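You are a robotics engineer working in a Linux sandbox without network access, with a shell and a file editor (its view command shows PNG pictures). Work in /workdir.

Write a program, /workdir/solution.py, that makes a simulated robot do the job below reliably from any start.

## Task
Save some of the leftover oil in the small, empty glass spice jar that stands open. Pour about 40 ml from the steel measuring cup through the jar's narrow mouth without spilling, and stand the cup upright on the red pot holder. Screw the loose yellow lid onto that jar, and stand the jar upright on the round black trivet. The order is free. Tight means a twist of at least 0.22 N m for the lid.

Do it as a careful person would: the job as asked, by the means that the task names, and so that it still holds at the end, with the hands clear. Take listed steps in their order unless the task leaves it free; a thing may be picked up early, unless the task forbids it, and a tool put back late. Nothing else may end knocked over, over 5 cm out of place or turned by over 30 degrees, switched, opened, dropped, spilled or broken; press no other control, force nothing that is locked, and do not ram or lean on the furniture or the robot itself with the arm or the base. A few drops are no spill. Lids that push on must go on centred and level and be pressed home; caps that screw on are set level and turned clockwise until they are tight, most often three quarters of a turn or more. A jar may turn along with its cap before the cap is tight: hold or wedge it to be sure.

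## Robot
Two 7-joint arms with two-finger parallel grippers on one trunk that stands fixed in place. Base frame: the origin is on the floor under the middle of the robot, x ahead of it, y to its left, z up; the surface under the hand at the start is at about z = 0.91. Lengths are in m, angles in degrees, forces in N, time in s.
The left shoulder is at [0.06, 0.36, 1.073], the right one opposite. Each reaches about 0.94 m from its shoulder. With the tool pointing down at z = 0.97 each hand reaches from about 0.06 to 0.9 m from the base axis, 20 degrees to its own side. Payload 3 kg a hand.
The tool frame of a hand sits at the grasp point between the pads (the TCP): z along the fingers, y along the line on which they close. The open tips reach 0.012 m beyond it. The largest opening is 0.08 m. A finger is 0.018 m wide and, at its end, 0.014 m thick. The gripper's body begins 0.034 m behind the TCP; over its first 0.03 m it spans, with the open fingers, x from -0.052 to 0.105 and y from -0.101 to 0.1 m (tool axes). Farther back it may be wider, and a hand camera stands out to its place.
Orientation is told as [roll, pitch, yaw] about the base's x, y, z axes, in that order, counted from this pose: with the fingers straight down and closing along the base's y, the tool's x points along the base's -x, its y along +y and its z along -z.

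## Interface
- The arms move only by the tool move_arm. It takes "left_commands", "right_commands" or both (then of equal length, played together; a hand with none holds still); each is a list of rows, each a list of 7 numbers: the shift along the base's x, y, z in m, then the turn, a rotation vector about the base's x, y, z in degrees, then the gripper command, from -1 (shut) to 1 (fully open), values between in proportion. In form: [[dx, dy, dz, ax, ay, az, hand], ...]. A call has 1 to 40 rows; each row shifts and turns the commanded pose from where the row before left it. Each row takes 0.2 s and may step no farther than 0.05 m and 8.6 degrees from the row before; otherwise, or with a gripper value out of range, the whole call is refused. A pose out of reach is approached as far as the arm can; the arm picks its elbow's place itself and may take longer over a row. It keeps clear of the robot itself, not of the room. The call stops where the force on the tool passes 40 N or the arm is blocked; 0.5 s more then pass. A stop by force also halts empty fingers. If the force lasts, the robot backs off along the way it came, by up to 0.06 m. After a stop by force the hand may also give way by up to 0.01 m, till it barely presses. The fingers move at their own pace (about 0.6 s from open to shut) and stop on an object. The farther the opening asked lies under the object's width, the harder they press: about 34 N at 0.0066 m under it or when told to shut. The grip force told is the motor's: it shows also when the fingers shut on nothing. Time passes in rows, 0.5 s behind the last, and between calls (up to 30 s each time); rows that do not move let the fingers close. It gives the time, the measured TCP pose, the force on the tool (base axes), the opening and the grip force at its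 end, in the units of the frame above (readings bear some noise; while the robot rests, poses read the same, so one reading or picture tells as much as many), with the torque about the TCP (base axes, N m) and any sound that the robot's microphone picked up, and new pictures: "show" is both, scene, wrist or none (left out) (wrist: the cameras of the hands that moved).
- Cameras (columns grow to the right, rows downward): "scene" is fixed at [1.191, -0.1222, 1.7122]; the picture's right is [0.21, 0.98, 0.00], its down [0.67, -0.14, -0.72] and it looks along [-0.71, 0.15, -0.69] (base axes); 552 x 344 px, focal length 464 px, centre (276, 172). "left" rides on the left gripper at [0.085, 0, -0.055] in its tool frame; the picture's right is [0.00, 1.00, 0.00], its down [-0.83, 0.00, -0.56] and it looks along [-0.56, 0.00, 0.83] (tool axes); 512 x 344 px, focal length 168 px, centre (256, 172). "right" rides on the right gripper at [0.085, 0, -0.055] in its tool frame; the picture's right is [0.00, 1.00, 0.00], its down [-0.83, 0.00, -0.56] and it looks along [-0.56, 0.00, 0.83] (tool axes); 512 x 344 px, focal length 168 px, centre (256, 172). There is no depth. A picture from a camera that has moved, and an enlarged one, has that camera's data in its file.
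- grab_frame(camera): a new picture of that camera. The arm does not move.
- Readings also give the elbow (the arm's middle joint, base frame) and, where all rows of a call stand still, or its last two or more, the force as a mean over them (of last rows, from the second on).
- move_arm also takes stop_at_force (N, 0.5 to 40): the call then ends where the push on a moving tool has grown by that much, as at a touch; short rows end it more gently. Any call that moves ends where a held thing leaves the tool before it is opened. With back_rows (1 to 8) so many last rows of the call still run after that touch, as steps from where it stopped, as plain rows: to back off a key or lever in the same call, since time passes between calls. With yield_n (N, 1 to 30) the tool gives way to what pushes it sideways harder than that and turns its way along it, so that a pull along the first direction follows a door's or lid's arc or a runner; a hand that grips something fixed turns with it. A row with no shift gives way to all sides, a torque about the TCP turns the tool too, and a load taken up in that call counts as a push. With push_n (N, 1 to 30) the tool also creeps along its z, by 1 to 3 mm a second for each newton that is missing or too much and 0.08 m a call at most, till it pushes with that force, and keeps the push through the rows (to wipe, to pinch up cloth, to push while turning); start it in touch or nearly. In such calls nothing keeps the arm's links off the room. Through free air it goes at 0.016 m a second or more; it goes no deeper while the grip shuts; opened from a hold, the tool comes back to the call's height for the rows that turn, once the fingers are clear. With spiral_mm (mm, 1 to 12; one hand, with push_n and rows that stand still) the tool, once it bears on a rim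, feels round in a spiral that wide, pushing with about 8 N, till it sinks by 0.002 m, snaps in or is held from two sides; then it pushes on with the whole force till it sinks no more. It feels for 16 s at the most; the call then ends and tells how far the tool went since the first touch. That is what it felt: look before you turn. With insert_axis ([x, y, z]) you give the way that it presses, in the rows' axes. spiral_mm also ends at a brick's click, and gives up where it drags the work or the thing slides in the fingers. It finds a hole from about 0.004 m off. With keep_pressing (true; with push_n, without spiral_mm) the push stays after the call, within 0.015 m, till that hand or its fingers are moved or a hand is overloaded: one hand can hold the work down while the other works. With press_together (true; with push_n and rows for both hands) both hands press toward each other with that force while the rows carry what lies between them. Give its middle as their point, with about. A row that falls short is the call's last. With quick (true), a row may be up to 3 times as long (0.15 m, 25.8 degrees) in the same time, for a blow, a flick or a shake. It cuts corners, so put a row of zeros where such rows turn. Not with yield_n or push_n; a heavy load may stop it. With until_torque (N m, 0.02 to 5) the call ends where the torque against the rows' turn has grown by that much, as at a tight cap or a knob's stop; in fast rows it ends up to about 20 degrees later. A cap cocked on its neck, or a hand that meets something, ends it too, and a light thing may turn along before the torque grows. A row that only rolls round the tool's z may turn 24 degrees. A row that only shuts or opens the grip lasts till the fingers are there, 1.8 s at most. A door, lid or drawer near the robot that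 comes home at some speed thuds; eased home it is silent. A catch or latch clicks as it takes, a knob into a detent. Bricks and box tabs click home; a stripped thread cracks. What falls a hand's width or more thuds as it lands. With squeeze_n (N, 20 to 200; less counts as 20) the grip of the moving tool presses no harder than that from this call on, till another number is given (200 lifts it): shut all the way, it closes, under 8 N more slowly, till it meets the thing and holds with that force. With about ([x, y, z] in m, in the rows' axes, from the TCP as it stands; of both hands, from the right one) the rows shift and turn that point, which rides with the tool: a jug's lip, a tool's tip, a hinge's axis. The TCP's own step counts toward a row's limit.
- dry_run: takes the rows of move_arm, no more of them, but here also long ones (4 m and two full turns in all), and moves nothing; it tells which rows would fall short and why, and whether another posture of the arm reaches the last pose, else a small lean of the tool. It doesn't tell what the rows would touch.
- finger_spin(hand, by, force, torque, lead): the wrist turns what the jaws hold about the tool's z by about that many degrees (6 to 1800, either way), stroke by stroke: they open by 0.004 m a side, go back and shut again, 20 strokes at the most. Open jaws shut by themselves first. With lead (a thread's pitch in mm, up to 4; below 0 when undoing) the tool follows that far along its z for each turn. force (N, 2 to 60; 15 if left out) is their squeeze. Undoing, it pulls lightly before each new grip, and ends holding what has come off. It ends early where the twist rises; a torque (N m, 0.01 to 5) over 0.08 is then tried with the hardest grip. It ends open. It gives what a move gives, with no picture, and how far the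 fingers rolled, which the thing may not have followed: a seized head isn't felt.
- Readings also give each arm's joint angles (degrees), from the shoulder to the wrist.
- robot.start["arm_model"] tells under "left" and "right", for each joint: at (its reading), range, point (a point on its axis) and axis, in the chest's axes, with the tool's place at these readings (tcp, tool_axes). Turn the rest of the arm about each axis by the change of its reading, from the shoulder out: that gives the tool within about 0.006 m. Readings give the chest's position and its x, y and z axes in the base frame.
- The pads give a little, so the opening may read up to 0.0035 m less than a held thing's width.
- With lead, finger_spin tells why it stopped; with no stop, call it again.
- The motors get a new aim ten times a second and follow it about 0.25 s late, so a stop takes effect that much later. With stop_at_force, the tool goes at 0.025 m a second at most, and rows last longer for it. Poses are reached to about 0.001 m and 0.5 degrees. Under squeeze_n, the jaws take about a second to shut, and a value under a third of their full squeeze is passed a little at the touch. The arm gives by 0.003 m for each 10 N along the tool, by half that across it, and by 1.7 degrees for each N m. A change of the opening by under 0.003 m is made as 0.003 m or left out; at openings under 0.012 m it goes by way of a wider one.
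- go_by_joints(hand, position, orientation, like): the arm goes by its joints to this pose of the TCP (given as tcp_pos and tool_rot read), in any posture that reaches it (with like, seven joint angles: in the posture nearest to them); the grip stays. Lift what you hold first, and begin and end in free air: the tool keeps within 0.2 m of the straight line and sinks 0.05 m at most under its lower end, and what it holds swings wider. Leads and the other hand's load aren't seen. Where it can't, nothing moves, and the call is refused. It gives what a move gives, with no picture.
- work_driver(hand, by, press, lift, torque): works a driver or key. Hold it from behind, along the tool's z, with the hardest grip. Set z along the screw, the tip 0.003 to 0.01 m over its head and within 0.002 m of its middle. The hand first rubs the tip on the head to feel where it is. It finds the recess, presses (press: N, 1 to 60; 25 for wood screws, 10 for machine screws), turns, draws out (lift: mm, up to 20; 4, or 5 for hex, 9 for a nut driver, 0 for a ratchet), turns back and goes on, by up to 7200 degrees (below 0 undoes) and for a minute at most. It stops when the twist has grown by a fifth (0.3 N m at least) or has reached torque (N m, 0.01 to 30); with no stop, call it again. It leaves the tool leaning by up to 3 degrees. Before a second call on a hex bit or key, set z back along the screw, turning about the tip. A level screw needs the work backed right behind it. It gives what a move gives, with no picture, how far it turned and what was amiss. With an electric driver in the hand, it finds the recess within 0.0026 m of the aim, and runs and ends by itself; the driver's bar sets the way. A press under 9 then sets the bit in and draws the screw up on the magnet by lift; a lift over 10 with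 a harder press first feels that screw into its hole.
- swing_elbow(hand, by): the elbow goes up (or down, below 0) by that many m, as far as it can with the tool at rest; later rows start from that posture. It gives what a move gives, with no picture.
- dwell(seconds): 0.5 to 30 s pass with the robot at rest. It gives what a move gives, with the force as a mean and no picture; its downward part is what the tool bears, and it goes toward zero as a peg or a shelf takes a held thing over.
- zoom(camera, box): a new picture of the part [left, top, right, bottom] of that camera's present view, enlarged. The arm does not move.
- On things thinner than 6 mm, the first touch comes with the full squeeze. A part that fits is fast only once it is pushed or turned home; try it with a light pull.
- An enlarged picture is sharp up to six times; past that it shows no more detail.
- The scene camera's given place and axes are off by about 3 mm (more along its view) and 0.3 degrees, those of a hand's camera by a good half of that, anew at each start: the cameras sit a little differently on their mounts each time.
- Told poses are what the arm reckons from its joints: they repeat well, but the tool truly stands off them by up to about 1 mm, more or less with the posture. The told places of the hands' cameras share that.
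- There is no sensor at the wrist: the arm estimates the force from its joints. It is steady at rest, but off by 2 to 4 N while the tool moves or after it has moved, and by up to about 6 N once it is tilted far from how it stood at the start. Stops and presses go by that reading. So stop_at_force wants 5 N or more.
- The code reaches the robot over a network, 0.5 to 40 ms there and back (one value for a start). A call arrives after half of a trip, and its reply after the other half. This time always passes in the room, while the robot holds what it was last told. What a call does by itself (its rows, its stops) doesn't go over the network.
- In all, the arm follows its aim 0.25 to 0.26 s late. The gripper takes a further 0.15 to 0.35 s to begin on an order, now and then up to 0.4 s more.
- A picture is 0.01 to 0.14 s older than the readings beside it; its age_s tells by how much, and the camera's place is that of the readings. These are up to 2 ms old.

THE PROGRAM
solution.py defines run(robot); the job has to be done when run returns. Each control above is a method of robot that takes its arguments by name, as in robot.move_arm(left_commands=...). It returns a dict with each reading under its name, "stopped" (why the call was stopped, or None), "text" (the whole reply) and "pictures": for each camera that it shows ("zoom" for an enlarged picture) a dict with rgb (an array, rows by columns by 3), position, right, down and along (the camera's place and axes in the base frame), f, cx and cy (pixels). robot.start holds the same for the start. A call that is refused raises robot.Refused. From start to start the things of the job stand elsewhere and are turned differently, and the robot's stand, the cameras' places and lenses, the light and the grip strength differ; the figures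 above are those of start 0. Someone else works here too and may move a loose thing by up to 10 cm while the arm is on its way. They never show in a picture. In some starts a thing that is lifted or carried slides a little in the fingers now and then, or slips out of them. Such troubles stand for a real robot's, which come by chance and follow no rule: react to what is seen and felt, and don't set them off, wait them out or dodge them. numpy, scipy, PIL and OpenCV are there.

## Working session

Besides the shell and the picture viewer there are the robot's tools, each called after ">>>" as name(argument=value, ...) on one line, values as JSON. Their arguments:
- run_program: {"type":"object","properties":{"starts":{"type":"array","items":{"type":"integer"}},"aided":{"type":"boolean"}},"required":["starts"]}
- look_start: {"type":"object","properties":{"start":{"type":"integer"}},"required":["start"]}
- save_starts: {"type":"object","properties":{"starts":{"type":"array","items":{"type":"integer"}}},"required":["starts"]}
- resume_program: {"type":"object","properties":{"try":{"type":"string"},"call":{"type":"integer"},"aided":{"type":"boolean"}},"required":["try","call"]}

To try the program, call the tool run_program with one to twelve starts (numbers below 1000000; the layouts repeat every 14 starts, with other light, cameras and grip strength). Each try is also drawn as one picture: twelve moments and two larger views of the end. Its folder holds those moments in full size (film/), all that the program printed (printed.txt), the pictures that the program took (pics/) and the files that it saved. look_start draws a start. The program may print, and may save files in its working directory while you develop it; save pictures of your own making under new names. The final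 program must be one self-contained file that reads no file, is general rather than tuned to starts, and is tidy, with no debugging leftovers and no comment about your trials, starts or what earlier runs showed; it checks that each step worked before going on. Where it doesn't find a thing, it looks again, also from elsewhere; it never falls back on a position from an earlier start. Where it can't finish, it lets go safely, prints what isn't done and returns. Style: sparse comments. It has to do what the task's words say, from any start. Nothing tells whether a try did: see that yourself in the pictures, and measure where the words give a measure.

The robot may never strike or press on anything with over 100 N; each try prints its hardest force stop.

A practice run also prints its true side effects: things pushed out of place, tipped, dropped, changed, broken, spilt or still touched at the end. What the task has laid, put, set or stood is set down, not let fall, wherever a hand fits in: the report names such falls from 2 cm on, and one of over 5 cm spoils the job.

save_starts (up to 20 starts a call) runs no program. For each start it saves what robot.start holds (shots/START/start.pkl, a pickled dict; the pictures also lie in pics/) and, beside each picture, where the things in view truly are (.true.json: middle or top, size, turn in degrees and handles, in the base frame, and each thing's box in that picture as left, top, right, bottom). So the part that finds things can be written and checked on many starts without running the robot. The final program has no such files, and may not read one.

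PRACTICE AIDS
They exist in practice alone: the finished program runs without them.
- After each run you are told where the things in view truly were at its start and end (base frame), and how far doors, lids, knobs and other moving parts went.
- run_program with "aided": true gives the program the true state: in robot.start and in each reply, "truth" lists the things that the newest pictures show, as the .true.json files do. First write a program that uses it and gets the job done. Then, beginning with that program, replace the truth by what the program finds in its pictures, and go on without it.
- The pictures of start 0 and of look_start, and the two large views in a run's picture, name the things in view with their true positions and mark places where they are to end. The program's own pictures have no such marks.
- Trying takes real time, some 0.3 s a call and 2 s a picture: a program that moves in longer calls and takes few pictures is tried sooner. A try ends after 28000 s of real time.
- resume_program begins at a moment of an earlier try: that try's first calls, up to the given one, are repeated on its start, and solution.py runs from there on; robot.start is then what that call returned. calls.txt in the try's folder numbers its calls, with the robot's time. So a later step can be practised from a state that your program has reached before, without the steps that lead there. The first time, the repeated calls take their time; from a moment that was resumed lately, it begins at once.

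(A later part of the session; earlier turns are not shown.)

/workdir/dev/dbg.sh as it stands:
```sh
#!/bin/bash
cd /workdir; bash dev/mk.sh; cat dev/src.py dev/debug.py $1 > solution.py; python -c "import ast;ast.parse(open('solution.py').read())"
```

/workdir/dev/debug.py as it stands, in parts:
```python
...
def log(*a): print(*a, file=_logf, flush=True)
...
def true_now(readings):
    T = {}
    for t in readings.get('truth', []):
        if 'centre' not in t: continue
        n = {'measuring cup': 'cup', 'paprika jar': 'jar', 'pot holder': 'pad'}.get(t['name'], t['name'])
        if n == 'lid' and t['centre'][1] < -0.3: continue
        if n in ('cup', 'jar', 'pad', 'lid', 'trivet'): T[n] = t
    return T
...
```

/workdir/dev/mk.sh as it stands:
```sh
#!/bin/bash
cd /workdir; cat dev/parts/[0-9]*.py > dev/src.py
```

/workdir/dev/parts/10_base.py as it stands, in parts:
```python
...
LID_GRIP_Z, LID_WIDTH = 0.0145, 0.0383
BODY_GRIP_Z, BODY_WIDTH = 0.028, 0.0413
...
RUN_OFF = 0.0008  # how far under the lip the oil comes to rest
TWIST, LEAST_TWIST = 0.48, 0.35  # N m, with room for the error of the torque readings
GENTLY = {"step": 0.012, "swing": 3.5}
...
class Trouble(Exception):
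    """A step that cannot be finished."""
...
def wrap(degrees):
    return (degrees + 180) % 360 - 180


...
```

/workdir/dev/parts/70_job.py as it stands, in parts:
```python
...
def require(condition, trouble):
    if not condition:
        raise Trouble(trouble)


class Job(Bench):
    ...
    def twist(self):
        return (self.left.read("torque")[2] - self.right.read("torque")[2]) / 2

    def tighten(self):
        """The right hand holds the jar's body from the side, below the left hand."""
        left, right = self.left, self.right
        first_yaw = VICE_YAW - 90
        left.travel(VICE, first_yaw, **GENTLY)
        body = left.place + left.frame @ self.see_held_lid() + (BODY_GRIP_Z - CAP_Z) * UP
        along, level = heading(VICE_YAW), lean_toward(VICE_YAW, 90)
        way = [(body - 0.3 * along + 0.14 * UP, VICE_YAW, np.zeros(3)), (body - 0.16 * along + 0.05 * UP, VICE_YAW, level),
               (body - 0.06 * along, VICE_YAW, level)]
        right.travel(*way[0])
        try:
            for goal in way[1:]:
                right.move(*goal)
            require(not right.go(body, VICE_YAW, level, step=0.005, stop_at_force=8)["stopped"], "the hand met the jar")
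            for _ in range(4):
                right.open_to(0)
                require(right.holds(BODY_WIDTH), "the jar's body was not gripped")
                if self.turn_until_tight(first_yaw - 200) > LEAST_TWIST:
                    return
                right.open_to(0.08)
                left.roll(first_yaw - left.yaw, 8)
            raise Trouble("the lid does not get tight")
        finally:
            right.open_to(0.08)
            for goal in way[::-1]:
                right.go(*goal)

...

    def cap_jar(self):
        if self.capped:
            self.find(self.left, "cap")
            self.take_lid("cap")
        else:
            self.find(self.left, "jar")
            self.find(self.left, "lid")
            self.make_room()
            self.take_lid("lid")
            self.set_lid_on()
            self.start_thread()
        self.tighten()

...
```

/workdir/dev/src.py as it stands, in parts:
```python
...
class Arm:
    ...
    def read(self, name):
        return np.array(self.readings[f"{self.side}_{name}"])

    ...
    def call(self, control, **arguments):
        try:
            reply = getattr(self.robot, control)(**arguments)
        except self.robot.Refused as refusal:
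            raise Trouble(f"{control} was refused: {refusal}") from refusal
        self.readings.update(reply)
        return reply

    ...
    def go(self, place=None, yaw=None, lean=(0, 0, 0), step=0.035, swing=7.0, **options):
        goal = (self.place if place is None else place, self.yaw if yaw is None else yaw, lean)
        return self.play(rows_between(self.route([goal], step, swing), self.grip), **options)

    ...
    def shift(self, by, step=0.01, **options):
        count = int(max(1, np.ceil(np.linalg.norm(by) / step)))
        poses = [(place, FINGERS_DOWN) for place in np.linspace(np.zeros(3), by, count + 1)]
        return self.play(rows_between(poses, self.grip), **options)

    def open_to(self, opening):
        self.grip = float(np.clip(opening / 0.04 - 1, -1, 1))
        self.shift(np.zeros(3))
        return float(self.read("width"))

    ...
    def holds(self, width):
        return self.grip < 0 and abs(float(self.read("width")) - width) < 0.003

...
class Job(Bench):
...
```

```bash
cd /workdir; cat dev/parts/20_view.py dev/parts/30_survey.py dev/parts/40_fits.py dev/parts/45_oil.py dev/parts/60_bench.py
```

```text
# ---------------------------------------------------------------- pictures

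class View:
    """A picture with its camera; colours are scaled so that the counter is (1, 1, 1)."""

    def __init__(self, picture, position=None, white=(160.0, 160.0, 160.0)):
        self.rgb = picture["rgb"].astype(np.float32) / np.float32(white)
        self.axes = np.array([picture["right"], picture["down"], picture["along"]], float)
        self.position = np.array(picture["position"] if position is None else position, float)
        self.f = picture["f"]
        self.centre = np.array([picture["cx"], picture["cy"]])

    def project(self, points):
        d = (np.asarray(points) - self.position) @ self.axes.T
        return self.centre + self.f * d[..., :2] / np.maximum(d[..., 2:], 1e-3)

    def sample(self, points, image=None):
        """Values of the image at 3-D points; NaN outside the picture."""
        image = self.rgb if image is None else image
        uv = (self.project(points) - 0.5).astype(np.float32)
        rows = uv.reshape(-1, uv.shape[-2], 2)
        parts = [cv2.remap(image, rows[i:i + 30000], None, cv2.INTER_LINEAR, borderValue=(np.nan,) * 3)
                 for i in range(0, len(rows), 30000)]
        return np.concatenate(parts).reshape(uv.shape[:-1] + image.shape[2:])

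    def hide_hand(self):
        """Blank what the hand's own open fingers and body may cover."""
        slope = self.centre + self.f * np.array([
            [-1.6, 1.1], [-1.6, 0.8], [-1.2, 0.74], [-0.62, 0.23], [-0.35, 0.23], [-0.35, 0.58], [-0.66, 0.8],
            [0.66, 0.8], [0.35, 0.58], [0.35, 0.23], [0.62, 0.23], [1.2, 0.74], [1.6, 0.8], [1.6, 1.1]])
        mask = cv2.fillPoly(np.zeros(self.rgb.shape[:2], np.uint8), [np.int32(slope)], 1)
        self.rgb[mask > 0] = np.nan
        return self

    def hide(self, points):
        """Blank what lies behind the hull of these points."""
        hull = cv2.convexHull(np.int32(np.clip(self.project(points).reshape(-1, 2), -1e4, 1e4)))
        self.rgb[cv2.fillPoly(np.zeros(self.rgb.shape[:2], np.uint8), [hull], 1) > 0] = np.nan
        return self

    @property
    def light(self):
        return np.log(self.rgb.mean(2) + 0.05)

    @property
    def yellow(self):
        r, g, b = np.moveaxis(self.rgb, 2, 0)
        return (np.minimum(r, g) - b) / (g + 0.05)

    @property
    def oily(self):
        return np.log((self.rgb[..., 1] + 0.03) / (self.rgb[..., 2] + 0.03))

    @property
    def red(self):
        r, g, b = np.moveaxis(self.rgb, 2, 0)
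        return (r - np.maximum(g, b)) / (r + 0.05)

    @property
    def edges(self):
        smooth = cv2.GaussianBlur(self.light, (3, 3), 0.6)
        return np.hypot(cv2.Sobel(smooth, cv2.CV_32F, 1, 0), cv2.Sobel(smooth, cv2.CV_32F, 0, 1)) / 8


def counter_colour(picture):
    view = View(picture, white=(1, 1, 1)).hide_hand()
    spots = np.stack(np.meshgrid(np.linspace(0.45, 0.8, 40), np.linspace(-0.2, 0.3, 40), [TABLE]), -1)
    return np.nanmedian(view.sample(spots.reshape(40, 40, 3)).reshape(-1, 3), axis=0)


def camera_offset(picture, opening):
    """Where a hand camera sits off its drawing, from the edges of the dark finger pads."""
    lines = []
    for s in (-1, 1):
        y = s * (opening / 2 + np.array([0.0091, 0.0075, 0.003, 0.008]))
        lines += [([0.009, y[0], -0.002], [0.009, y[0], 0.009], [0, s, 0]),
                  ([0.006, y[1], -0.0062], [-0.005, y[1], -0.0062], [0, s, 0]),
                  ([0.009, y[2], 0.0094], [0.009, y[3], 0.0094], [0, 0, 1.8])]
    first, last, outward = np.array(lines).transpose(1, 0, 2)[:, :, None]
    points = first + (last - first) * np.linspace(0, 1, 10)[:, None]
    view = View(picture, CAMERA_PLACE)
    view.axes = CAMERA_AXES
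    root = np.sqrt(view.rgb.mean(2))
    offset = np.zeros(3)
    for step, n, image, reach in ((7e-4, 9, view.light, 8e-4), (2e-4, 4, root, 5e-4), (5e-5, 4, root, 5e-4)):
        steps = np.arange(-n, n + 1) * step
        tries = offset + np.stack(np.meshgrid(steps, steps, steps), -1).reshape(-1, 3)
        seen = points - tries[:, None, None]
        rise = (view.sample(seen + reach * outward, image) - view.sample(seen - reach * outward, image)).mean(-1)
        offset = tries[np.argmax((np.sign(rise) * np.sqrt(abs(rise))).sum(1))]
    return offset


# ---------------------------------------------------------------- overview of the counter

CELL = 0.0025
GRID = np.stack(np.meshgrid(np.arange(0.22, 0.98, CELL), np.arange(-0.62, 0.62, CELL), indexing="ij"), -1)


def plan_view(view, image, height):
    return view.sample(np.dstack([GRID, np.full(GRID.shape[:2], TABLE + height)]), image)


def shifted(plan, offset):
    move = np.float32([[1, 0, -offset[1] / CELL], [0, 1, -offset[0] / CELL]])
    return cv2.warpAffine(plan, move, plan.shape[::-1], borderValue=np.nan)


def known_mean(values, share=0.5):
    values = np.asarray(values)
    count = np.isfinite(values).sum(0)
    return np.where(count >= max(1, share * len(values)), np.nansum(values, 0) / np.maximum(count, 1), np.nan)


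def band_mean(plan, inner, outer):
    n = int(outer / CELL)
    radius = np.hypot(*np.mgrid[-n:n + 1, -n:n + 1]) * CELL
    kernel = ((radius >= inner) & (radius <= outer)).astype(np.float32)
    kernel /= kernel.sum()
    known = cv2.filter2D(np.isfinite(plan).astype(np.float32), -1, kernel, borderType=cv2.BORDER_CONSTANT)
    total = cv2.filter2D(np.nan_to_num(plan), -1, kernel, borderType=cv2.BORDER_CONSTANT)
    return np.where(known > 0.6, total / np.maximum(known, 0.1), np.nan).astype(np.float32)


def lid_score(view, base=0.0):
    yellow = np.clip(plan_view(view, view.yellow, base + LID_Z - 0.004), 0, 0.35) / 0.35
    return band_mean(yellow, 0, 0.015) - 2 * band_mean(yellow, 0.03, 0.04)


def cap_score(view):
    return lid_score(view, CAP_Z)


def pad_score(view):
    red = np.clip(plan_view(view, view.red, PAD_Z) * 5 - 1, 0, 1)
    return band_mean(red, 0, 0.1) - band_mean(red, 0.13, 0.15)


def trivet_score(view):
    light = cv2.GaussianBlur(plan_view(view, view.light, TRIVET_Z), (3, 3), 1)
    steps = [shifted(light, (TRIVET_R + 0.007) * u) - shifted(light, (TRIVET_R - 0.005) * u)
             for u in heading(np.arange(0, 360, 12.0))]
    colour = plan_view(view, np.maximum(view.red, view.yellow), TRIVET_Z)
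    return known_mean(np.tanh(np.array(steps) / 0.3)) - 2 * band_mean(np.maximum(colour, 0), 0, 0.08)


def cup_score(view):
    light = plan_view(view, view.light, CUP_RIM_Z)
    dx, dy = cv2.Sobel(light, cv2.CV_32F, 0, 1) / 8, cv2.Sobel(light, cv2.CV_32F, 1, 0) / 8
    rim = []
    for u in heading(np.arange(0, 360, 10.0)):
        across = cv2.dilate(abs(dx * u[0] + dy * u[1]) - 1.5 * abs(dx * u[1] - dy * u[0]), np.ones((2, 2)))
        rim.append(shifted(np.where(np.isfinite(dx), np.tanh(across / 0.04), np.nan), CUP_RIM_R * u + CELL / 2))
    oil = band_mean(np.clip(plan_view(view, view.yellow, CUP_RIM_Z), 0, 0.2) / 0.2, 0, 0.035)
    return 0.8 * known_mean(rim, 0.6) + 0.4 * np.minimum(oil, 0.5)


def jar_score(view):
    """A slim column of glass edges, with plain counter to both sides and no colour in it."""
    edges = view.edges
    plain = np.nanmedian(plan_view(view, edges, 0)[(abs(GRID - [0.62, 0]) < [0.2, 0.3]).all(-1)])
    busy = np.tanh(np.maximum(edges - 2 * plain, 0) / 0.025)
    away = GRID - view.position[:2]
    side = away[..., ::-1] * [1, -1] / np.maximum(np.linalg.norm(away, axis=-1, keepdims=True), 1e-6)
    levels = [band_mean(plan_view(view, busy, h), 0, 0.02) for h in (0.02, 0.055, 0.075, 0.095)]
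    beside = [view.sample(np.dstack([GRID + s * side, np.full(GRID.shape[:2], TABLE + h)]), busy)
              for s in (-0.04, -0.033, 0.033, 0.04) for h in (0.02, 0.04, 0.06, 0.08, 0.1)]
    colour = band_mean(plan_view(view, np.maximum(view.yellow, view.red), 0.095), 0, 0.018)
    column = np.average(levels, 0, [1, 1, 2, 2]) + 0.5 * np.minimum(np.min(levels, 0), 0.4)
    return column - 1.5 * known_mean(beside) - 3 * np.maximum(colour - 0.05, 0)


SCORES = {"lid": lid_score, "cap": cap_score, "pad": pad_score, "trivet": trivet_score, "cup": cup_score, "jar": jar_score}


def candidates(name, views, near=None):
    """The likeliest places of a thing, as (score, xy), on which the views agree."""
    scores = np.array([SCORES[name](view) for view in views])
    seen = np.isfinite(scores).sum(0)
    weakest = np.where(np.isfinite(scores), scores, np.inf).min(0)
    total = np.nan_to_num((known_mean(scores, 0) + weakest) / 2 * np.where(seen > 1, 1, 0.7), nan=-1)
    total[(GRID[..., 0] < 0.3) | (GRID[..., 0] > 0.92) | (abs(GRID[..., 1]) > 0.5)] = -1
    if near is not None:
        total[np.linalg.norm(GRID - near[:2], axis=-1) > 0.13] = -1
    found = []
    for _ in range(3):
        best = np.unravel_index(np.argmax(total), total.shape)
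        found.append((float(total[best]), GRID[best].copy()))
        total[np.linalg.norm(GRID - GRID[best], axis=-1) < 0.05] = -1
    return found




# ---------------------------------------------------------------- close looks

LEVEL = np.eye(3)[:2]
BEARINGS = np.arange(0, 360, 0.5)
RING = heading(np.arange(0, 360, 4.0))
JAR_SHAPE = np.array([[JAR_R, 0.002], [JAR_R, JAR_SHOULDER_Z], [0.018, 0.075], [0.018, 0.081], [NECK_R, 0.083],
                      [NECK_R, 0.097], [0.016, JAR_TOP_Z]])
LID_SHAPE = np.array([[LID_R, 0.0], [LID_R, 0.015], [0.0187, 0.017], [0.017, LID_Z]])
HANDLE_SHAPE = np.array([[0.045, 0.008], [0.075, 0.0084], [0.095, 0.0094], [0.112, 0.0103], [0.117, 0.0095]])


def search(score, centre, reach, step, axes=LEVEL):
    """The best score on a grid around a centre, and where it is."""
    ticks = np.arange(-round(reach / step), round(reach / step) + 1) * step
    tries = centre + np.stack(np.meshgrid(*[ticks] * len(axes)), -1).reshape(-1, len(axes)) @ axes
    scores = np.nan_to_num(np.concatenate([score(part) for part in np.array_split(tries, len(tries) // 2000 + 1)]))
    return float(scores.max()), tries[np.argmax(scores)]


def contrast(view, image, points, across):
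    return view.sample(points + across, image) - view.sample(points - across, image)


def outline(view, shape, foot):
    """Points on the outline of an upright round thing, counted from its foot, and their normals."""
    z = np.union1d(shape[:, 1], np.arange(shape[0, 1], shape[-1, 1], 0.005))
    r = np.interp(z, shape[:, 1], shape[:, 0])
    scale = 1 / (view.position[2] - foot[2] - z)
    centres = (foot - view.position)[:2] * scale[:, None]
    flat = centres[:, None] + (r * scale)[:, None, None] * RING[:, :2]
    covered = (np.linalg.norm(flat[:, :, None] - centres, axis=-1) < r * scale * 0.9995).any(-1)
    level, spoke = np.nonzero(~covered)
    return r[level, None] * RING[spoke] + z[level, None] * UP, RING[spoke]


def fit_outline(view, image, shape, foot, reach, lowest=0.0, axes=LEVEL):
    """Where the image rises most evenly across the outline: how well, from 0 to 1, and the foot."""
    for reach, step, width in ((reach, 1e-3, 1e-3), (2e-3, 4e-4, 7e-4), (6e-4, 1e-4, 5e-4)):
        offsets, normals = outline(view, shape, foot)
        offsets, across = offsets[offsets[:, 2] >= lowest], width * normals[offsets[:, 2] >= lowest]
        quality, foot = search(
            lambda feet: known_mean(np.tanh(4 * contrast(view, image, feet[:, None] + offsets, across).T), 0.4),
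            foot, reach, step, axes)
    return quality, foot


def fit_jar(view, foot, reach=0.015):
    return fit_outline(view, view.light, JAR_SHAPE, foot, reach, lowest=0.058)


def fit_lid(view, foot, reach=0.015, axes=LEVEL):
    return fit_outline(view, -view.yellow, LID_SHAPE, foot, reach, axes=axes)


def fit_cup(view, foot, reach=0.015):
    light, rim = view.light, CUP_RIM_R * RING + CUP_RIM_Z * UP

    def score(feet):
        points = feet[:, None] + rim
        edges = [abs(contrast(view, light, points - inset * RING, 7e-4 * RING)) for inset in (0, 0.0012)]
        return known_mean(np.tanh(sum(edges).T / 0.4))

    return search(score, search(score, foot, reach, 1e-3)[1], 1.5e-3, 2.5e-4)


def handle_scores(view, foot):
    """For each bearing from the cup, how well the handle's sides, root and print are seen there."""
    light = view.light

    def patch(lengths, widths):
        lengths, widths = np.broadcast_arrays(lengths, widths)
        points = np.multiply.outer(lengths, heading(BEARINGS)) + np.multiply.outer(widths, heading(BEARINGS + 90))
        return view.sample(foot + HANDLE_Z * UP + points, light)

    lengths = np.linspace(0.047, 0.116, 36).reshape(9, 4)
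    half = np.interp(lengths, *HANDLE_SHAPE.T)
    sides = []
    for s in (-1, 1):
        steps = np.diff([patch(lengths, s * (half + out)).mean(1) for out in (-0.0016, 0, 0.0016)], axis=0)
        sides.append(known_mean(np.tanh(abs(steps).sum(0) / 0.15), 0.3))
    rings = np.arange(0.0415, 0.048, 0.001)[:, None]
    bend, *beside = (np.ptp(patch(rings, off + np.linspace(-0.005, 0.005, 6)).mean(1), axis=0) for off in (0, -0.015, 0.015))
    letters, *blank = (abs(np.diff(patch(np.arange(a, b, 0.0015)[:, None], [-0.002, 0, 0.002]), axis=0)).mean((0, 1))
                       for a, b in ((0.067, 0.098), (0.052, 0.064), (0.102, 0.114)))
    cues = [*sides, np.minimum(*sides), np.tanh((bend - np.minimum(*beside)) / 0.3),
            np.tanh(np.maximum(letters - np.fmax(*blank), 0) / 0.04)]
    return np.nan_to_num(cues).mean(0)


def fit_held_cup(view, place, frame):
    """Quality, the rim's middle in the tool's frame, and by how much the cup droops."""
    light = view.light
    arc = heading(np.arange(-160, 161, 2.0))

    def score(tries, width):
        axes = Rotation.from_rotvec(np.outer(tries[:, 3] / CUP_GRIP, [0, 1, 0])).as_matrix() @ frame.T
        points = place + (tries[:, None, :3] + CUP_RIM_R * arc) @ axes
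        return known_mean(np.tanh(abs(contrast(view, light, points, width * arc @ axes)).T / 0.3))

    best = np.array([CUP_GRIP, 0, CUP_GRIP_Z - CUP_RIM_Z, 0.006])
    for reach, step, free in ((0.014, 5e-4, [0, 3]), (0.0012, 3e-4, [0, 1, 3])):
        best = search(lambda tries: score(tries, 5e-4), best, reach, step, np.eye(4)[free])[1]
    fit = minimize(lambda x: -np.nan_to_num(score(x[None], 3e-4)[0]), best, method="Nelder-Mead",
                   options={"initial_simplex": best + 5e-4 * np.eye(5, 4), "xatol": 2e-5})
    droop = float(np.degrees(fit.x[3] / CUP_GRIP))
    return -fit.fun, turn([0, -1, 0], droop) @ fit.x[:3], droop


# ---------------------------------------------------------------- oil
# The cup's frame has its origin in the middle of the rim and its z toward the floor.

def wall_radius(depth):
    return np.interp(depth, [0, CUP_DEPTH], [CUP_MOUTH_R, CUP_FLOOR_R])


def oil_below(up, level):
    depths = (np.arange(100) + 0.5) * CUP_DEPTH / 100
    radii = wall_radius(depths)
    cut = np.clip((level - up[2] * depths) / (np.hypot(up[0], up[1]) + 1e-9) / radii, -1, 1)
    return 1e6 * CUP_DEPTH * np.mean(radii ** 2 * (np.pi - np.arccos(cut) + cut * np.sqrt(1 - cut ** 2)))


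def oil_kept(tilt):
    up = turn([1, 0, 0], tilt) @ -UP
    return oil_below(up, -CUP_MOUTH_R * up[1] - RUN_OFF)


def tilt_keeping(volume):
    return brentq(lambda tilt: oil_kept(tilt) - np.clip(volume, 0.5, 190), 1, 90)


def fit_cup_oil(view, middle, axes):
    """Quality and volume of the oil in the tilted cup, from its shore line on wall and floor."""
    oily, up = view.oily, axes[2]
    slope = np.hypot(up[0], up[1])
    uphill = up * [1, 1, 0] / slope
    spokes = RING[RING @ uphill < -0.1]
    climbs = up - (spokes @ up)[:, None] * spokes
    chord = np.outer(np.arange(-14, 15) * 0.0025, np.cross(UP, uphill))
    across = np.r_[climbs / np.linalg.norm(climbs, axis=1, keepdims=True), np.tile(uphill, (len(chord), 1))]

    def score(level):
        depths = (level - CUP_MOUTH_R * spokes @ up) / (up[2] + (CUP_FLOOR_R - CUP_MOUTH_R) / CUP_DEPTH * spokes @ up)
        wall = wall_radius(depths)[:, None] * spokes + depths[:, None] * UP
        floor = chord + (level - up[2] * CUP_DEPTH) / slope * uphill
        inside = np.r_[(depths > 0.001) & (depths < CUP_DEPTH - 0.003), np.linalg.norm(floor, axis=1) < CUP_FLOOR_R - 0.003]
        steps = contrast(view, oily, middle + np.r_[wall, floor + CUP_DEPTH * UP] @ axes.T, 0.0012 * across @ axes.T)
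        return -np.nansum(np.tanh(steps[inside] / 0.3)) / (inside.sum() + 15)

    levels = np.arange(up[2] * CUP_DEPTH - slope * CUP_FLOOR_R + 0.008, -0.005, 2e-4)
    scores = np.convolve([score(level) for level in levels], [0.25, 0.5, 0.25], "same")
    return float(scores.max()), oil_below(up, levels[np.argmax(scores)])


def fit_jar_oil(view, foot):
    """Quality and volume of the oil in the jar, from how large its surface looks from above."""
    blue = np.log(view.rgb[..., 2] + 0.05)

    def score(middles):
        return known_mean(np.tanh(contrast(view, blue, middles[:, None] + JAR_BORE_R * RING, 3e-4 * RING).T / 0.5), 0.4)

    fits = [(*search(score, foot + level * UP, 0.002, 2.5e-4), level) for level in np.arange(JAR_FLOOR_Z, 0.054, 5e-4)]
    quality, _, level = max(fits, key=lambda fit: fit[0])
    return quality, 1e6 * np.pi * JAR_BORE_R ** 2 * (level - JAR_FLOOR_Z)


# ---------------------------------------------------------------- finding things

OVERLOOKS = [(0.45, 0.2, 0), (0.52, -0.02, 0), (0.5, 0.3, 40), (0.6, 0.12, -60)]
CLOSE_LOOKS = {  # fit, least quality, the hand's height, the height and radius to be shown
    "jar": (fit_jar, 0.45, 0.2, 0.08, 0.05), "cup": (fit_cup, 0.65, 0.24, CUP_RIM_Z, 0.14),
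    "lid": (fit_lid, 0.45, 0.2, LID_Z, 0.05), "cap": (fit_lid, 0.45, 0.17, LID_Z, 0.05)}


class Bench:
    """Both arms, and the foot of each thing where it was seen last. The cap is the lid on the jar."""

    def __init__(self, robot):
        readings = dict(robot.start)
        self.left, self.right = Arm(robot, "left", readings), Arm(robot, "right", readings)
        self.where = {}
        self.handle_votes = np.zeros(len(BEARINGS))

    @property
    def handle(self):
        return float(BEARINGS[np.argmax(self.handle_votes)])

    def note_cup(self, view, foot):
        """Glare can hide the handle in one view, so views count together while the cup stays put."""
        kept = 0.7 if apart(foot, self.where["cup"]) < 0.004 else 0
        self.handle_votes = kept * self.handle_votes + handle_scores(view, foot)
        self.where["cup"] = foot

    def foot(self, name, xy):
        height = CAP_Z if name == "cap" else 0
        for support, top in (("pad", PAD_Z), ("trivet", TRIVET_Z)):
            if name in CLOSE_LOOKS and apart(xy, self.where[support]) < 0.085:
                height += top
        return above(xy, height)

    def overlook(self, arm, x, y, yaw):
        arm.travel(np.array([x, y * arm.sign, 1.3]), yaw * arm.sign)

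    def survey(self):
        for arm in (self.left, self.right):
            self.overlook(arm, *OVERLOOKS[0])
        views = [self.left.calibrate(), self.right.calibrate()]
        for name in ("pad", "trivet", "cup", "jar", "lid"):
            self.where[name] = above(candidates(name, views)[0][1], 0)

    def guesses(self, arm, name):
        last = self.where[name]
        yield last
        yield self.foot(name, candidates(name, [arm.look().hide_hand()], near=last)[0][1])
        for pair in (OVERLOOKS[:2], OVERLOOKS[2:]):
            views = []
            for spot in pair:
                self.overlook(arm, *spot)
                views.append(arm.look().hide_hand())
            found = candidates(name, views, near=last if name == "cap" else None)  # other jars have such a cap too
            yield from (self.foot(name, xy) for score, xy in found if score > 0)

    def inspect(self, arm, name, guess):
        """A close look at where a thing should be; its foot, or None."""
        if name not in CLOSE_LOOKS:
            arm.hover(guess, 0.26)
            score, xy = candidates(name, [arm.look().hide_hand()], near=guess)[0]
            return above(xy, 0) if score > 0.3 else None
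        fit, least, hand_height, height, radius = CLOSE_LOOKS[name]
        for _ in range(2):
            arm.hover(guess, hand_height, nadir=name != "cup")
            view = arm.look(guess + height * UP, radius)
            quality, foot = fit(view, guess, 0.04)
            if quality > least and apart(foot, guess) < 0.015:
                break
            guess = self.foot(name, foot)
        if quality < least:
            return None
        if name == "cup":
            self.note_cup(view, foot)
        return foot

    def find(self, arm, name):
        (self.right if arm is self.left else self.left).park()
        for guess in self.guesses(arm, name):
            foot = self.inspect(arm, name, guess)
            if foot is not None:
                self.where[name] = foot
                return foot
        raise Trouble(f"the {name} was not found")
```

```bash
cd /workdir; cat dev/debug.py; grep -n -E " 3[67][0-9]\.| 38[0-2]\." runs/019_start3/calls.txt | cut -c1-200 | head -30; head -5 runs/019_start3/calls.txt | cut -c1-200; echo; grep -n -E " 33[0-9]\.| 34[0-8]\." runs/019_start0/calls.txt | cut -c1-200; ls dev
```

```text
# ================= development hooks
import pickle as _pickle, time as _time
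from PIL import Image as _Image
_logf = open('log.txt', 'w')
np.set_printoptions(precision=4, suppress=True, linewidth=200)
def log(*a): print(*a, file=_logf, flush=True)
_count = [0]
def keep(view, name, **extra):
    _count[0] += 1
    white = getattr(view, '_white', 160.0)
    d = dict(rgb=np.uint8(np.clip(np.nan_to_num(view.rgb) * white + .5, 0, 255)), white=white, right=view.axes[0], down=view.axes[1], along=view.axes[2],
             position=view.position, f=view.f, cx=view.centre[0], cy=view.centre[1], **extra)
    _pickle.dump(d, open(f'{_count[0]:03d}_{name}.pkl', 'wb'))
_vi = View.__init__
def _vinit(self, picture, position=None, white=(160.0, 160.0, 160.0)):
    _vi(self, picture, position, white); self._white = np.float32(white)
View.__init__ = _vinit
def true_now(readings):
    T = {}
    for t in readings.get('truth', []):
        if 'centre' not in t: continue
        n = {'measuring cup': 'cup', 'paprika jar': 'jar', 'pot holder': 'pad'}.get(t['name'], t['name'])
        if n == 'lid' and t['centre'][1] < -0.3: continue
        if n in ('cup', 'jar', 'pad', 'lid', 'trivet'): T[n] = t
    return T
import inspect as _inspect
_look = Arm.look
_ARM = {}
def _look_kept(self, point=None, radius=None):
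    v = _look(self, point, radius); _ARM[self.side] = self
    name = _inspect.stack()[1].function
    keep(v, f'{self.side[0]}_{name}', point=point, place=self.place, frame=self.frame, mount=self.mount, yaw=self.yaw, truth=true_now(self.readings))
    log(f'[{_count[0]:03d}] t={self.readings["time"]:.0f} look {self.side} {name} at', self.place, f'yaw {self.yaw:.0f}', {k: t['centre'] + [t['yaw'], t['tilt']] for k, t in true_now(self.readings).items() if k in ('cup', 'jar', 'lid')})
    return v
Arm.look = _look_kept
def _logged(f):
    def g(*a, **k):
        r = f(*a, **k); log('     ', f.__name__, [x for x in a if isinstance(x, (str, float, int))], '->', r); return r
    return g
CLOSE_LOOKS = {k: (_logged(v[0]), *v[1:]) for k, v in CLOSE_LOOKS.items()}
for _n in [n for n in globals() if n.startswith('fit_') and n != 'fit_outline'] + ['candidates']: globals()[_n] = _logged(globals()[_n])
_call = Arm.call
def _call_logged(self, control, **k):
    r = _call(self, control, **k)
    extra = [l for l in r['text'].split('\n') if any(w in l.lower() for w in ('sound', 'heard', 'thud', 'click', 'crack', 'short', 'left the', 'slid'))]
    if r['stopped'] or extra: log('   !!', self.side, control, r['stopped'], extra, self.place, self.read('width'))
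    return r
Arm.call = _call_logged
def _traced(cls, n):
    f = getattr(cls, n)
    def g(self, *a, **k):
        log('>>', n, [x for x in a if isinstance(x, (str, float, int))]); r = f(self, *a, **k)
        if r is not None: log('<<', n, r)
        return r
    setattr(cls, n, g)
for _n in ('find', 'free_spot', 'take_jar', 'make_room', 'take_cup', 'tip', 'pour', 'gauge_jar', 'put_cup_down', 'see_pad_from_afar', 'stand_cup', 'take_lid', 'see_held_lid',
           'set_lid_on', 'start_thread', 'tighten', 'turn_until_tight', 'stand_jar', 'let_go', 'put_lid_back'):
    if hasattr(Job, _n): _traced(Job, _n)
_ti = Trouble.__init__
def _tinit(self, *a):
    log('TROUBLE', *a); _ti(self, *a)
Trouble.__init__ = _tinit
def _motion(n):
    f = getattr(Arm, n)
    def g(self, *a, **k):
        r = f(self, *a, **k)
        log('       .', self.side, n, [round(float(x), 4) for x in a], k, 'at', self.place, f'yaw {self.yaw:.1f} w {float(self.read("width")):.4f} g {float(self.read("gripper_force"))} F', self.read('contact_force'),
            'Tz', self.readings['left_torque'][2], self.readings['right_torque'][2], f't={self.readings["time"]:.0f}')
        return r
    setattr(Arm, n, g)
for _n in ('roll', 'lower', 'open_to'): _motion(_n)
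_gauge = Job.gauge_jar
def _gauge_logged(self):
    log('IN_JAR by cup', self.in_jar); _gauge(self)
Job.gauge_jar = _gauge_logged
174:174 362.9 s move_arm
175:175 364.2 s move_arm
176:176 367.3 s move_arm
177:177 369.3 s move_arm
178:178 380.2 s move_arm
179:179 382.4 s move_arm
1 1.8 s move_arm
2 3.3 s move_arm
3 4.3 s dwell
4 4.3 s grab_frame
5 5.4 s dwell

156:156 330.4 s move_arm
157:157 331.8 s move_arm
158:158 334.7 s move_arm
159:159 336.5 s move_arm
160:160 347.0 s move_arm
161:161 348.0 s move_arm
base0.py
col.py
collect.py
cupg.py
dbg.sh
debug.py
fing0.py
fing1.py
fing2.py
kin.py
kpour.py
lg.sh
meas.py
mk.sh
mv.py
o.txt
ov.py
p_grip.py
p_pour.py
p_seat.py
parts
r.py
sheet.py
sheet0.png
sheet1.png
sheet2.png
sheet3.png
show.py
src.py
t.png
t2.png
tcup.py
tfit.py
thandle.py
theld.py
tile.py
tjar.py
tlid.py
toil.py
tpad.py
truth.py
tsurvey.py
```

```bash
cd /workdir; cat > dev/p_twist.py <<'EOF'

def run(robot):
    job = Job(robot)
    L, R = job.left, job.right
    L.grip = R.grip = -1.0
    def state(tag, r):
        T = true_now(r)
        log(tag, f't={r["time"]:.1f} Lyaw {L.yaw:.2f} Ryaw {R.yaw:.2f} Rrot', R.read('tool_rot'), 'TL', L.read('torque'), 'TR', R.read('torque'), 'FL', L.read('contact_force'), 'FR', R.read('contact_force'),
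            'Rp', R.place, {k: (T[k]['yaw'], T[k]['centre'][2]) for k in ('jar', 'lid') if k in T}, r['stopped'])
    for i in range(4):
        r = L.call('dwell', seconds=2); state('dwell', r)
    log(r['text'])
    still = [0, 0, 0, 0, 0, 0, -1]
    for i in range(26):
        d = -8 if i < 3 else -3
        r = L.call('move_arm', left_commands=[[0, 0, 0, 0, 0, d / 3, -1]] * 3 + [still] * 4, show='scene')
        state(f'roll{i}', r)
        if i == 0: log(r['text'], r.get('truth'))
EOF
bash dev/dbg.sh dev/p_twist.py
```

```text
(no output)
```

>>> resume_program(try="019_start3", call=177, aided=true)

```text
start 3: the program ran to its end; ended at 430 s after 30 calls; force stops 0; side effects: spice jar is still touched; spice jar/cap is still touched; picture: runs/020_start3/film.png
truly, at the start (base frame, m): measuring cup middle [0.406, 0.008, 0.936], turned 162.0 degrees; paprika jar middle [0.386, 0.151, 0.96], turned 133.0 degrees; pot holder middle [0.484, -0.213, 0.916], turned -17.0 degrees; trivet top [0.629, 0.232, 0.928], turned -59.0 degrees; trivet middle [0.629, 0.232, 0.919], turned -59.0 degrees; lid middle [0.49, -0.43, 1.004], turned 90.0 degrees; stoneware crock middle [0.95, -0.1, 1.043], turned -19.0 degrees
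truly, at the end (base frame, m): measuring cup middle [0.488, -0.181, 0.946], turned 76.0 degrees; paprika jar middle [0.56, 0.152, 1.081], turned -56.0 degrees; pot holder middle [0.484, -0.213, 0.916], turned -17.0 degrees; trivet top [0.629, 0.232, 0.928], turned -59.0 degrees; lid middle [0.56, 0.152, 1.125], turned 73.0 degrees; trivet middle [0.629, 0.232, 0.919], turned -59.0 degrees
truly, parts that move: heat dial turns from 0 (shut) to 180 (open) degrees: 0 at the start, 0 to 0 on the way, 0 at the end
```

```bash
cd /workdir; cat runs/020_start3/log.txt | cut -c1-2500
```

```text
dwell t=371.9 Lyaw 4.80 Ryaw 94.75 Rrot [ 15.3 -89.8  79.5] TL [-0.2  -0.24  0.14] TR [ 0.4  -0.07  0.37] FL [-0.8  0.5 -0.8] FR [ 0.7 -2.6 -1.6] Rp [0.5593 0.1501 1.058 ] {'jar': (-29.0, 1.081), 'lid': (146.0, 1.126)} None
dwell t=374.4 Lyaw 4.80 Ryaw 94.74 Rrot [ 16.1 -89.8  78.7] TL [-0.2  -0.24  0.12] TR [ 0.39 -0.07  0.38] FL [-0.9  0.6 -0.8] FR [ 0.7 -2.7 -1.6] Rp [0.5593 0.1501 1.058 ] {'jar': (-29.0, 1.081), 'lid': (146.0, 1.126)} None
dwell t=376.9 Lyaw 4.80 Ryaw 94.74 Rrot [ 16.6 -89.8  78.2] TL [-0.19 -0.26  0.13] TR [ 0.39 -0.07  0.37] FL [-1.   0.5 -0.8] FR [ 0.7 -2.7 -1.6] Rp [0.5593 0.1501 1.058 ] {'jar': (-29.0, 1.081), 'lid': (146.0, 1.126)} None
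dwell t=379.4 Lyaw 4.80 Ryaw 94.74 Rrot [ 17.8 -89.8  77. ] TL [-0.21 -0.25  0.14] TR [ 0.39 -0.06  0.39] FL [-1.   0.6 -0.9] FR [ 0.9 -2.7 -1.6] Rp [0.5593 0.1501 1.058 ] {'jar': (-29.0, 1.081), 'lid': (146.0, 1.126)} None
time: 379.4
left_tcp_pos: [0.5603, 0.1501, 1.1304]
left_tool_rot: [-0.1, 0.1, 4.8]
left_contact_force: [-1.0, 0.6, -0.9]
left_mean force: [-0.88, 0.52, -0.84]
left_torque: [-0.21, -0.25, 0.14]
left_width: 0.0387
left_gripper_force: 20.0
left_joint angles: [-82.0, 10.3, 108.7, 113.1, -10.2, 70.6, 35.2]
left_elbow: [0.1421, 0.3792, 1.389]
right_tcp_pos: [0.5593, 0.1501, 1.058]
right_tool_rot: [17.8, -89.8, 77.0]
right_contact_force: [0.9, -2.7, -1.6]
right_mean force: [0.77, -2.63, -1.62]
right_torque: [0.39, -0.06, 0.39]
right_width: 0.0428
right_gripper_force: 19.4
right_joint angles: [63.0, 29.1, -34.4, 109.1, 119.7, 80.5, -132.2]
right_elbow: [0.1978, -0.1909, 1.316]
chest position: [0.0, -0.0, 1.073]
chest axes: [[1.0, 0.0, 0.0], [0.0, 1.0, 0.0], [0.0, 0.0, 1.0]]
roll0 t=381.3 Lyaw -2.70 Ryaw 94.59 Rrot [ 33.6 -89.8  61.1] TL [-0.58  0.06  0.22] TR [ 0.44 -0.06  0.2 ] FL [ 0.1 -0.3 -0.2] FR [ 0.3 -1.3 -1.7] Rp [0.5593 0.1503 1.0579] {'jar': (-29.0, 1.081), 'lid': (138.0, 1.126)} None
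time: 381.3
left_tcp_pos: [0.5603, 0.1501, 1.1302]
left_tool_rot: [0.1, 0.1, -2.7]
left_contact_force: [0.1, -0.3, -0.2]
left_mean force: [0.03, -0.28, -0.3]
left_torque: [-0.58, 0.06, 0.22]
left_width: 0.0387
left_gripper_force: 20.4
left_joint angles: [-81.7, 10.3, 108.4, 113.0, -10.4, 70.7, 27.8]
left_elbow: [0.1421, 0.3792, 1.389]
right_tcp_pos: [0.5593, 0.1503, 1.0579]
right_tool_rot: [33.6, -89.8, 61.1]
right_contact_force: [0.3, -1.3, -1.7]
right_mean force: [0.46, -1.27, -1.7]
right_torque: [0.44, -0.06, 0.2]
right_width: 0.0428
right_gripper_force: 19.5
right_joint angles: [63.0, 29.1, -34.4, 109.1, 119.9, 80.5, -132.2]
right_elbow: [0.1978, -0.1909, 1.316]
left joints allow a turn about the tool's z of: [270.0, -90.0]
chest position: [0.0, -0.0, 1.073]
chest axes: [[1.0, 0.0, 0.0], [0.0, 1.0, 0.0], [0.0, 0.0, 1.0]] [{'name': 'measuring cup', 'centre': [0.488, -0.181, 0.946], 'size': [0.165, 0.078, 0.052], 'yaw': 76.0, 'tilt': 1, 'foot_top_z': [0.92, 0.973], 'handles': [[0.499, -0.134, 0.97]]}, {'name': 'paprika jar', 'centre': [0.56, 0.15, 1.081], 'size': [0.043, 0.043, 0.1], 'yaw': -29.0, 'tilt': 1, 'foot_top_z': [1.03, 1.131]}, {'name': 'pot holder', 'centre': [0.484, -0.213, 0.916], 'size': [0.182, 0.201, 0.012], 'yaw': -17.0, 'tilt': 0, 'foot_top_z': [0.91, 0.922]}, {'name': 'trivet', 'top': [0.629, 0.232, 0.928], 'size': [0.122, 0.122], 'yaw': -59.0}, {'name': 'lid', 'centre': [0.56, 0.15, 1.126], 'size': [0.039, 0.039, 0.018], 'yaw': 138.0, 'tilt': 1, 'foot_top_z': [1.116, 1.135]}, {'name': 'trivet', 'centre': [0.629, 0.232, 0.919], 'size': [0.18, 0.18, 0.018], 'yaw': -59.0, 'tilt': 0, 'foot_top_z': [0.91, 0.928]}]
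roll1 t=383.3 Lyaw -10.90 Ryaw 94.73 Rrot [ 13.6 -89.7  81.2] TL [-0.27 -0.11  0.18] TR [ 0.44 -0.07  0.21] FL [-0.2 -1.8 -2.1] FR [-0.3 -0.6 -2.3] Rp [0.5592 0.1505 1.058 ] {'jar': (-29.0, 1.081), 'lid': (130.0, 1.126)} None
roll2 t=385.2 Lyaw -18.90 Ryaw 94.81 Rrot [ 62.  -89.9  32.9] TL [-0.48 -0.06  0.34] TR [ 0.6  -0.07  0.07] FL [0.4 0.4 0.3] FR [ 0.6 -1.2 -2.3] Rp [0.5597 0.1504 1.0581] {'jar': (-29.0, 1.081), 'lid': (122.0, 1.125)} None
roll3 t=387.3 Lyaw -22.00 Ryaw 94.61 Rrot [ 75.5 -89.7  19.4] TL [-0.51 -0.11  0.25] TR [0.38 0.1  0.19] FL [-1.2  0.2 -1.4] FR [ 2.7 -0.2 -1.3] Rp [0.5597 0.1507 1.059 ] {'jar': (-29.0, 1.081), 'lid': (119.0, 1.126)} None
roll4 t=389.2 Lyaw -24.80 Ryaw 94.67 Rrot [ 40.  -89.8  54.8] TL [-0.34  0.07  0.24] TR [ 0.43 -0.14 -0.1 ] FL [ 1.3 -1.6 -1.5] FR [ 0.7  0.  -1.1] Rp [0.5599 0.1505 1.0587] {'jar': (-30.0, 1.081), 'lid': (116.0, 1.126)} None
roll5 t=391.2 Lyaw -27.60 Ryaw 94.53 Rrot [ 58.3 -89.8  36.4] TL [-0.3  -0.04  0.19] TR [ 0.44 -0.13 -0.01] FL [-0.6 -1.2 -0.6] FR [ 1.9 -0.5 -1.2] Rp [0.56   0.1504 1.0586] {'jar': (-31.0, 1.081), 'lid': (113.0, 1.125)} None
roll6 t=393.1 Lyaw -31.00 Ryaw 94.51 Rrot [ 70.  -89.8  24.7] TL [-0.18 -0.05  0.35] TR [ 0.6  -0.13 -0.1 ] FL [-0.8  0.5 -1. ] FR [ 1.1 -3.1 -1.5] Rp [0.56   0.1495 1.0585] {'jar': (-32.0, 1.081), 'lid': (110.0, 1.125)} None
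roll7 t=395.0 Lyaw -33.80 Ryaw 94.52 Rrot [ 63.1 -89.8  31.6] TL [-0.22  0.    0.44] TR [ 0.58 -0.14 -0.18] FL [-1.2  1.5  0. ] FR [ 0.5 -3.3 -1.7] Rp [0.56   0.1495 1.0585] {'jar': (-34.0, 1.081), 'lid': (107.0, 1.125)} None
roll8 t=397.0 Lyaw -36.90 Ryaw 94.66 Rrot [ 44.6 -89.8  50.2] TL [-0.27  0.13  0.27] TR [ 0.54 -0.13 -0.13] FL [-0.5  0.9 -3.3] FR [ 0.4 -2.4 -1. ] Rp [0.5599 0.1499 1.0588] {'jar': (-37.0, 1.081), 'lid': (104.0, 1.126)} None
roll9 t=398.9 Lyaw -39.80 Ryaw 94.43 Rrot [ 56.2 -89.8  38.4] TL [-0.28 -0.06  0.55] TR [ 0.62 -0.1  -0.2 ] FL [-0.5  0.6 -1.2] FR [ 0.9 -2.  -1.5] Rp [0.56   0.1498 1.0588] {'jar': (-40.0, 1.081), 'lid': (101.0, 1.126)} None
roll10 t=400.8 Lyaw -43.00 Ryaw 94.35 Rrot [ 47.  -89.8  47.5] TL [-0.26 -0.04  0.66] TR [ 0.57 -0.15 -0.13] FL [-0.7  0.7 -3.1] FR [ 0.7 -1.6 -1.1] Rp [0.5599 0.1499 1.0588] {'jar': (-40.0, 1.081), 'lid': (98.0, 1.126)} None
roll11 t=402.7 Lyaw -45.80 Ryaw 94.12 Rrot [ 66.8 -89.7  27.6] TL [-0.18 -0.14  0.57] TR [ 0.57 -0.14 -0.13] FL [-2.4  1.1 -1.9] FR [ 2.  -3.1 -0.3] Rp [0.5597 0.1497 1.0587] {'jar': (-40.0, 1.081), 'lid': (95.0, 1.126)} None
roll12 t=404.7 Lyaw -48.60 Ryaw 94.12 Rrot [ 70.3 -89.7  24.1] TL [-0.29  0.07  0.58] TR [ 0.59 -0.17 -0.14] FL [-2.   0.8 -0.9] FR [ 2.7 -2.3 -0.7] Rp [0.5598 0.1498 1.0586] {'jar': (-40.0, 1.081), 'lid': (92.0, 1.125)} None
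roll13 t=406.6 Lyaw -51.90 Ryaw 94.22 Rrot [ 66.9 -89.8  27.5] TL [-0.23 -0.02  0.61] TR [ 0.64 -0.1  -0.1 ] FL [-0.7  0.1 -0.6] FR [ 2.  -2.8 -1.3] Rp [0.5596 0.1499 1.0585] {'jar': (-41.0, 1.081), 'lid': (89.0, 1.125)} None
roll14 t=408.5 Lyaw -54.60 Ryaw 94.14 Rrot [ 61.6 -89.7  32.8] TL [-0.24  0.06  0.78] TR [ 0.58 -0.12 -0.09] FL [-1.6 -0.5 -0.8] FR [ 3.3 -1.4 -1.4] Rp [0.5595 0.1501 1.0584] {'jar': (-41.0, 1.081), 'lid': (88.0, 1.125)} None
roll15 t=410.4 Lyaw -57.80 Ryaw 94.31 Rrot [ 26.7 -89.8  67.7] TL [-0.34  0.14  0.67] TR [ 0.52 -0.09 -0.04] FL [ 1.3 -1.  -1.4] FR [ 1.6 -1.8 -1. ] Rp [0.5591 0.1505 1.0584] {'jar': (-41.0, 1.081), 'lid': (88.0, 1.125)} None
roll16 t=412.4 Lyaw -61.10 Ryaw 94.55 Rrot [ 10.  -89.7  84.6] TL [-0.05 -0.02  0.51] TR [ 0.48 -0.14  0.04] FL [ 0.6 -1.8 -1.7] FR [ 1.2 -1.8 -0.3] Rp [0.5591 0.1505 1.0586] {'jar': (-41.0, 1.081), 'lid': (89.0, 1.125)} None
roll17 t=414.3 Lyaw -64.00 Ryaw 94.30 Rrot [ -2.6 -89.9  96.9] TL [-0.39  0.01  0.63] TR [ 0.6  -0.23 -0.07] FL [ 0.4  0.3 -2.3] FR [ 1.  -3.  -0.7] Rp [0.5592 0.15   1.0584] {'jar': (-41.0, 1.081), 'lid': (88.0, 1.125)} None
roll18 t=416.2 Lyaw -67.00 Ryaw 94.14 Rrot [ 37.8 -89.9  56.4] TL [-0.33  0.01  0.68] TR [ 0.63 -0.18 -0.15] FL [ 0.1 -0.4 -3. ] FR [ 1.6 -2.2 -0.5] Rp [0.5592 0.1503 1.0586] {'jar': (-42.0, 1.081), 'lid': (88.0, 1.125)} None
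roll19 t=418.2 Lyaw -69.80 Ryaw 93.98 Rrot [ 37.  -89.8  57.1] TL [-0.3  -0.08  0.67] TR [ 0.55 -0.19 -0.15] FL [-1.2  1.2 -2.1] FR [ 1.8 -3.2 -1.4] Rp [0.5593 0.1499 1.0583] {'jar': (-45.0, 1.081), 'lid': (85.0, 1.125)} None
roll20 t=420.1 Lyaw -72.80 Ryaw 94.07 Rrot [ 42.5 -89.8  51.7] TL [-0.36  0.14  0.65] TR [ 0.51 -0.14 -0.03] FL [ 0.   0.3 -3.5] FR [ 2.  -3.3 -0.7] Rp [0.5593 0.1498 1.0586] {'jar': (-48.0, 1.081), 'lid': (82.0, 1.125)} None
roll21 t=422.0 Lyaw -76.00 Ryaw 94.17 Rrot [ 40.2 -89.8  54.1] TL [-0.28  0.04  0.62] TR [ 0.5  -0.08 -0.04] FL [-0.7 -0.2 -0.8] FR [ 2.3 -2.1 -1.9] Rp [0.5593 0.1501 1.0584] {'jar': (-51.0, 1.081), 'lid': (79.0, 1.125)} None
roll22 t=423.9 Lyaw -78.90 Ryaw 94.18 Rrot [ 37.7 -89.8  56.6] TL [-0.19  0.1   0.52] TR [ 0.55 -0.04 -0.06] FL [-0.8 -0.8 -2.9] FR [ 2.  -1.8 -1.4] Rp [0.5593 0.1503 1.0586] {'jar': (-54.0, 1.081), 'lid': (76.0, 1.125)} None
roll23 t=425.9 Lyaw -81.90 Ryaw 93.82 Rrot [ 36.1 -89.7  57.9] TL [-0.26 -0.04  0.79] TR [ 0.53 -0.1  -0.19] FL [ 0.  -0.4 -1.8] FR [ 1.7 -1.2 -1.6] Rp [0.5593 0.1504 1.0585] {'jar': (-56.0, 1.081), 'lid': (73.0, 1.125)} None
roll24 t=427.8 Lyaw -84.80 Ryaw 93.90 Rrot [ 20.5 -89.7  73.5] TL [-0.21  0.28  0.82] TR [ 0.45 -0.12 -0.27] FL [-0.8 -1.2 -2.3] FR [ 3.  -0.7 -1.4] Rp [0.5596 0.1503 1.0586] {'jar': (-56.0, 1.081), 'lid': (73.0, 1.125)} None
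roll25 t=429.7 Lyaw -88.10 Ryaw 93.90 Rrot [ 37.6 -89.5  56.6] TL [-0.17  0.22  0.72] TR [ 0.32  0.01 -0.21] FL [-1.8 -2.5 -1.7] FR [ 3.9  0.7 -1.6] Rp [0.5597 0.1511 1.0585] {'jar': (-56.0, 1.081), 'lid': (73.0, 1.125)} None
```

```bash
cd /workdir; python - <<'EOF'
p='dev/parts/70_job.py'; s=open(p).read()
a=s.index('            for _ in range(4):\n                right.open_to(0)'); b=s.index('    def cap_jar(self):')
s=s[:a]+'''            for _ in range(3):
                right.open_to(0)
                require(right.holds(BODY_WIDTH), "the jar's body was not gripped")
                if self.turn_until_tight(32):
                    return
                right.open_to(0.08)
                left.roll(first_yaw - left.yaw, 8)
            raise Trouble("the lid does not get tight")
        finally:
            right.open_to(0.08)
            for goal in way[::-1]:
                right.go(*goal)

    def turn_until_tight(self, steps):
        """A light grip slips at about twice the twist needed; the readings are rough, so their excess is summed."""
        slack, excess = self.twist(), 0.0
        for _ in range(steps):
            self.left.roll(-6, 2, squeeze_n=20)
            excess = max(0, excess + self.twist() - slack - TWIST)
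            if excess > 2:
                break
        self.left.shift(np.zeros(3), squeeze_n=200)
        require(self.left.holds(LID_WIDTH), "the lid slipped out of the hand")
        return excess > 2

'''+s[b:]
open(p,'w').write(s)
p='dev/parts/10_base.py'; s=open(p).read()
s=s.replace("TWIST, LEAST_TWIST = 0.48, 0.35  # N m, with room for the error of the torque readings","TWIST = 0.22  # N m")
open(p,'w').write(s)
EOF
cat > dev/p_twist.py <<'EOF'

def run(robot):
    job = Job(robot)
    L, R = job.left, job.right
    L.grip = R.grip = -1.0
    _roll = L.roll
    def roll(*a, **k):
        r = _roll(*a, show='scene', **k); T = true_now(r)
        log('   twist', round(job.twist(), 2), 'Ryaw', round(R.yaw, 2), {k: (T[k]['yaw'], T[k]['centre']) for k in ('jar', 'lid') if k in T}, wrap(T['lid']['yaw'] - T['jar']['yaw']))
        return r
    L.roll = roll
    log('slack', job.twist())
    job.turn_until_tight(32)
    R.open_to(0.08)
    L.roll(1, 1)
EOF
bash dev/dbg.sh dev/p_twist.py
```

```text
(no output)
```

>>> resume_program(try="019_start3", call=177, aided=true)

```text
start 3: the program ran to its end; ended at 389 s after 18 calls; force stops 0; side effects: spice jar/cap is still touched; picture: runs/021_start3/film.png
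truly, at the start (base frame, m): measuring cup middle [0.406, 0.008, 0.936], turned 162.0 degrees; paprika jar middle [0.386, 0.151, 0.96], turned 133.0 degrees; pot holder middle [0.484, -0.213, 0.916], turned -17.0 degrees; trivet top [0.629, 0.232, 0.928], turned -59.0 degrees; trivet middle [0.629, 0.232, 0.919], turned -59.0 degrees; lid middle [0.49, -0.43, 1.004], turned 90.0 degrees; stoneware crock middle [0.95, -0.1, 1.043], turned -19.0 degrees
truly, at the end (base frame, m): measuring cup middle [0.488, -0.181, 0.946], turned 76.0 degrees; paprika jar middle [0.56, 0.152, 1.081], turned -56.0 degrees; pot holder middle [0.484, -0.213, 0.916], turned -17.0 degrees; trivet top [0.629, 0.232, 0.928], turned -59.0 degrees; lid middle [0.56, 0.152, 1.126], turned 74.0 degrees; trivet middle [0.629, 0.232, 0.919], turned -59.0 degrees
```

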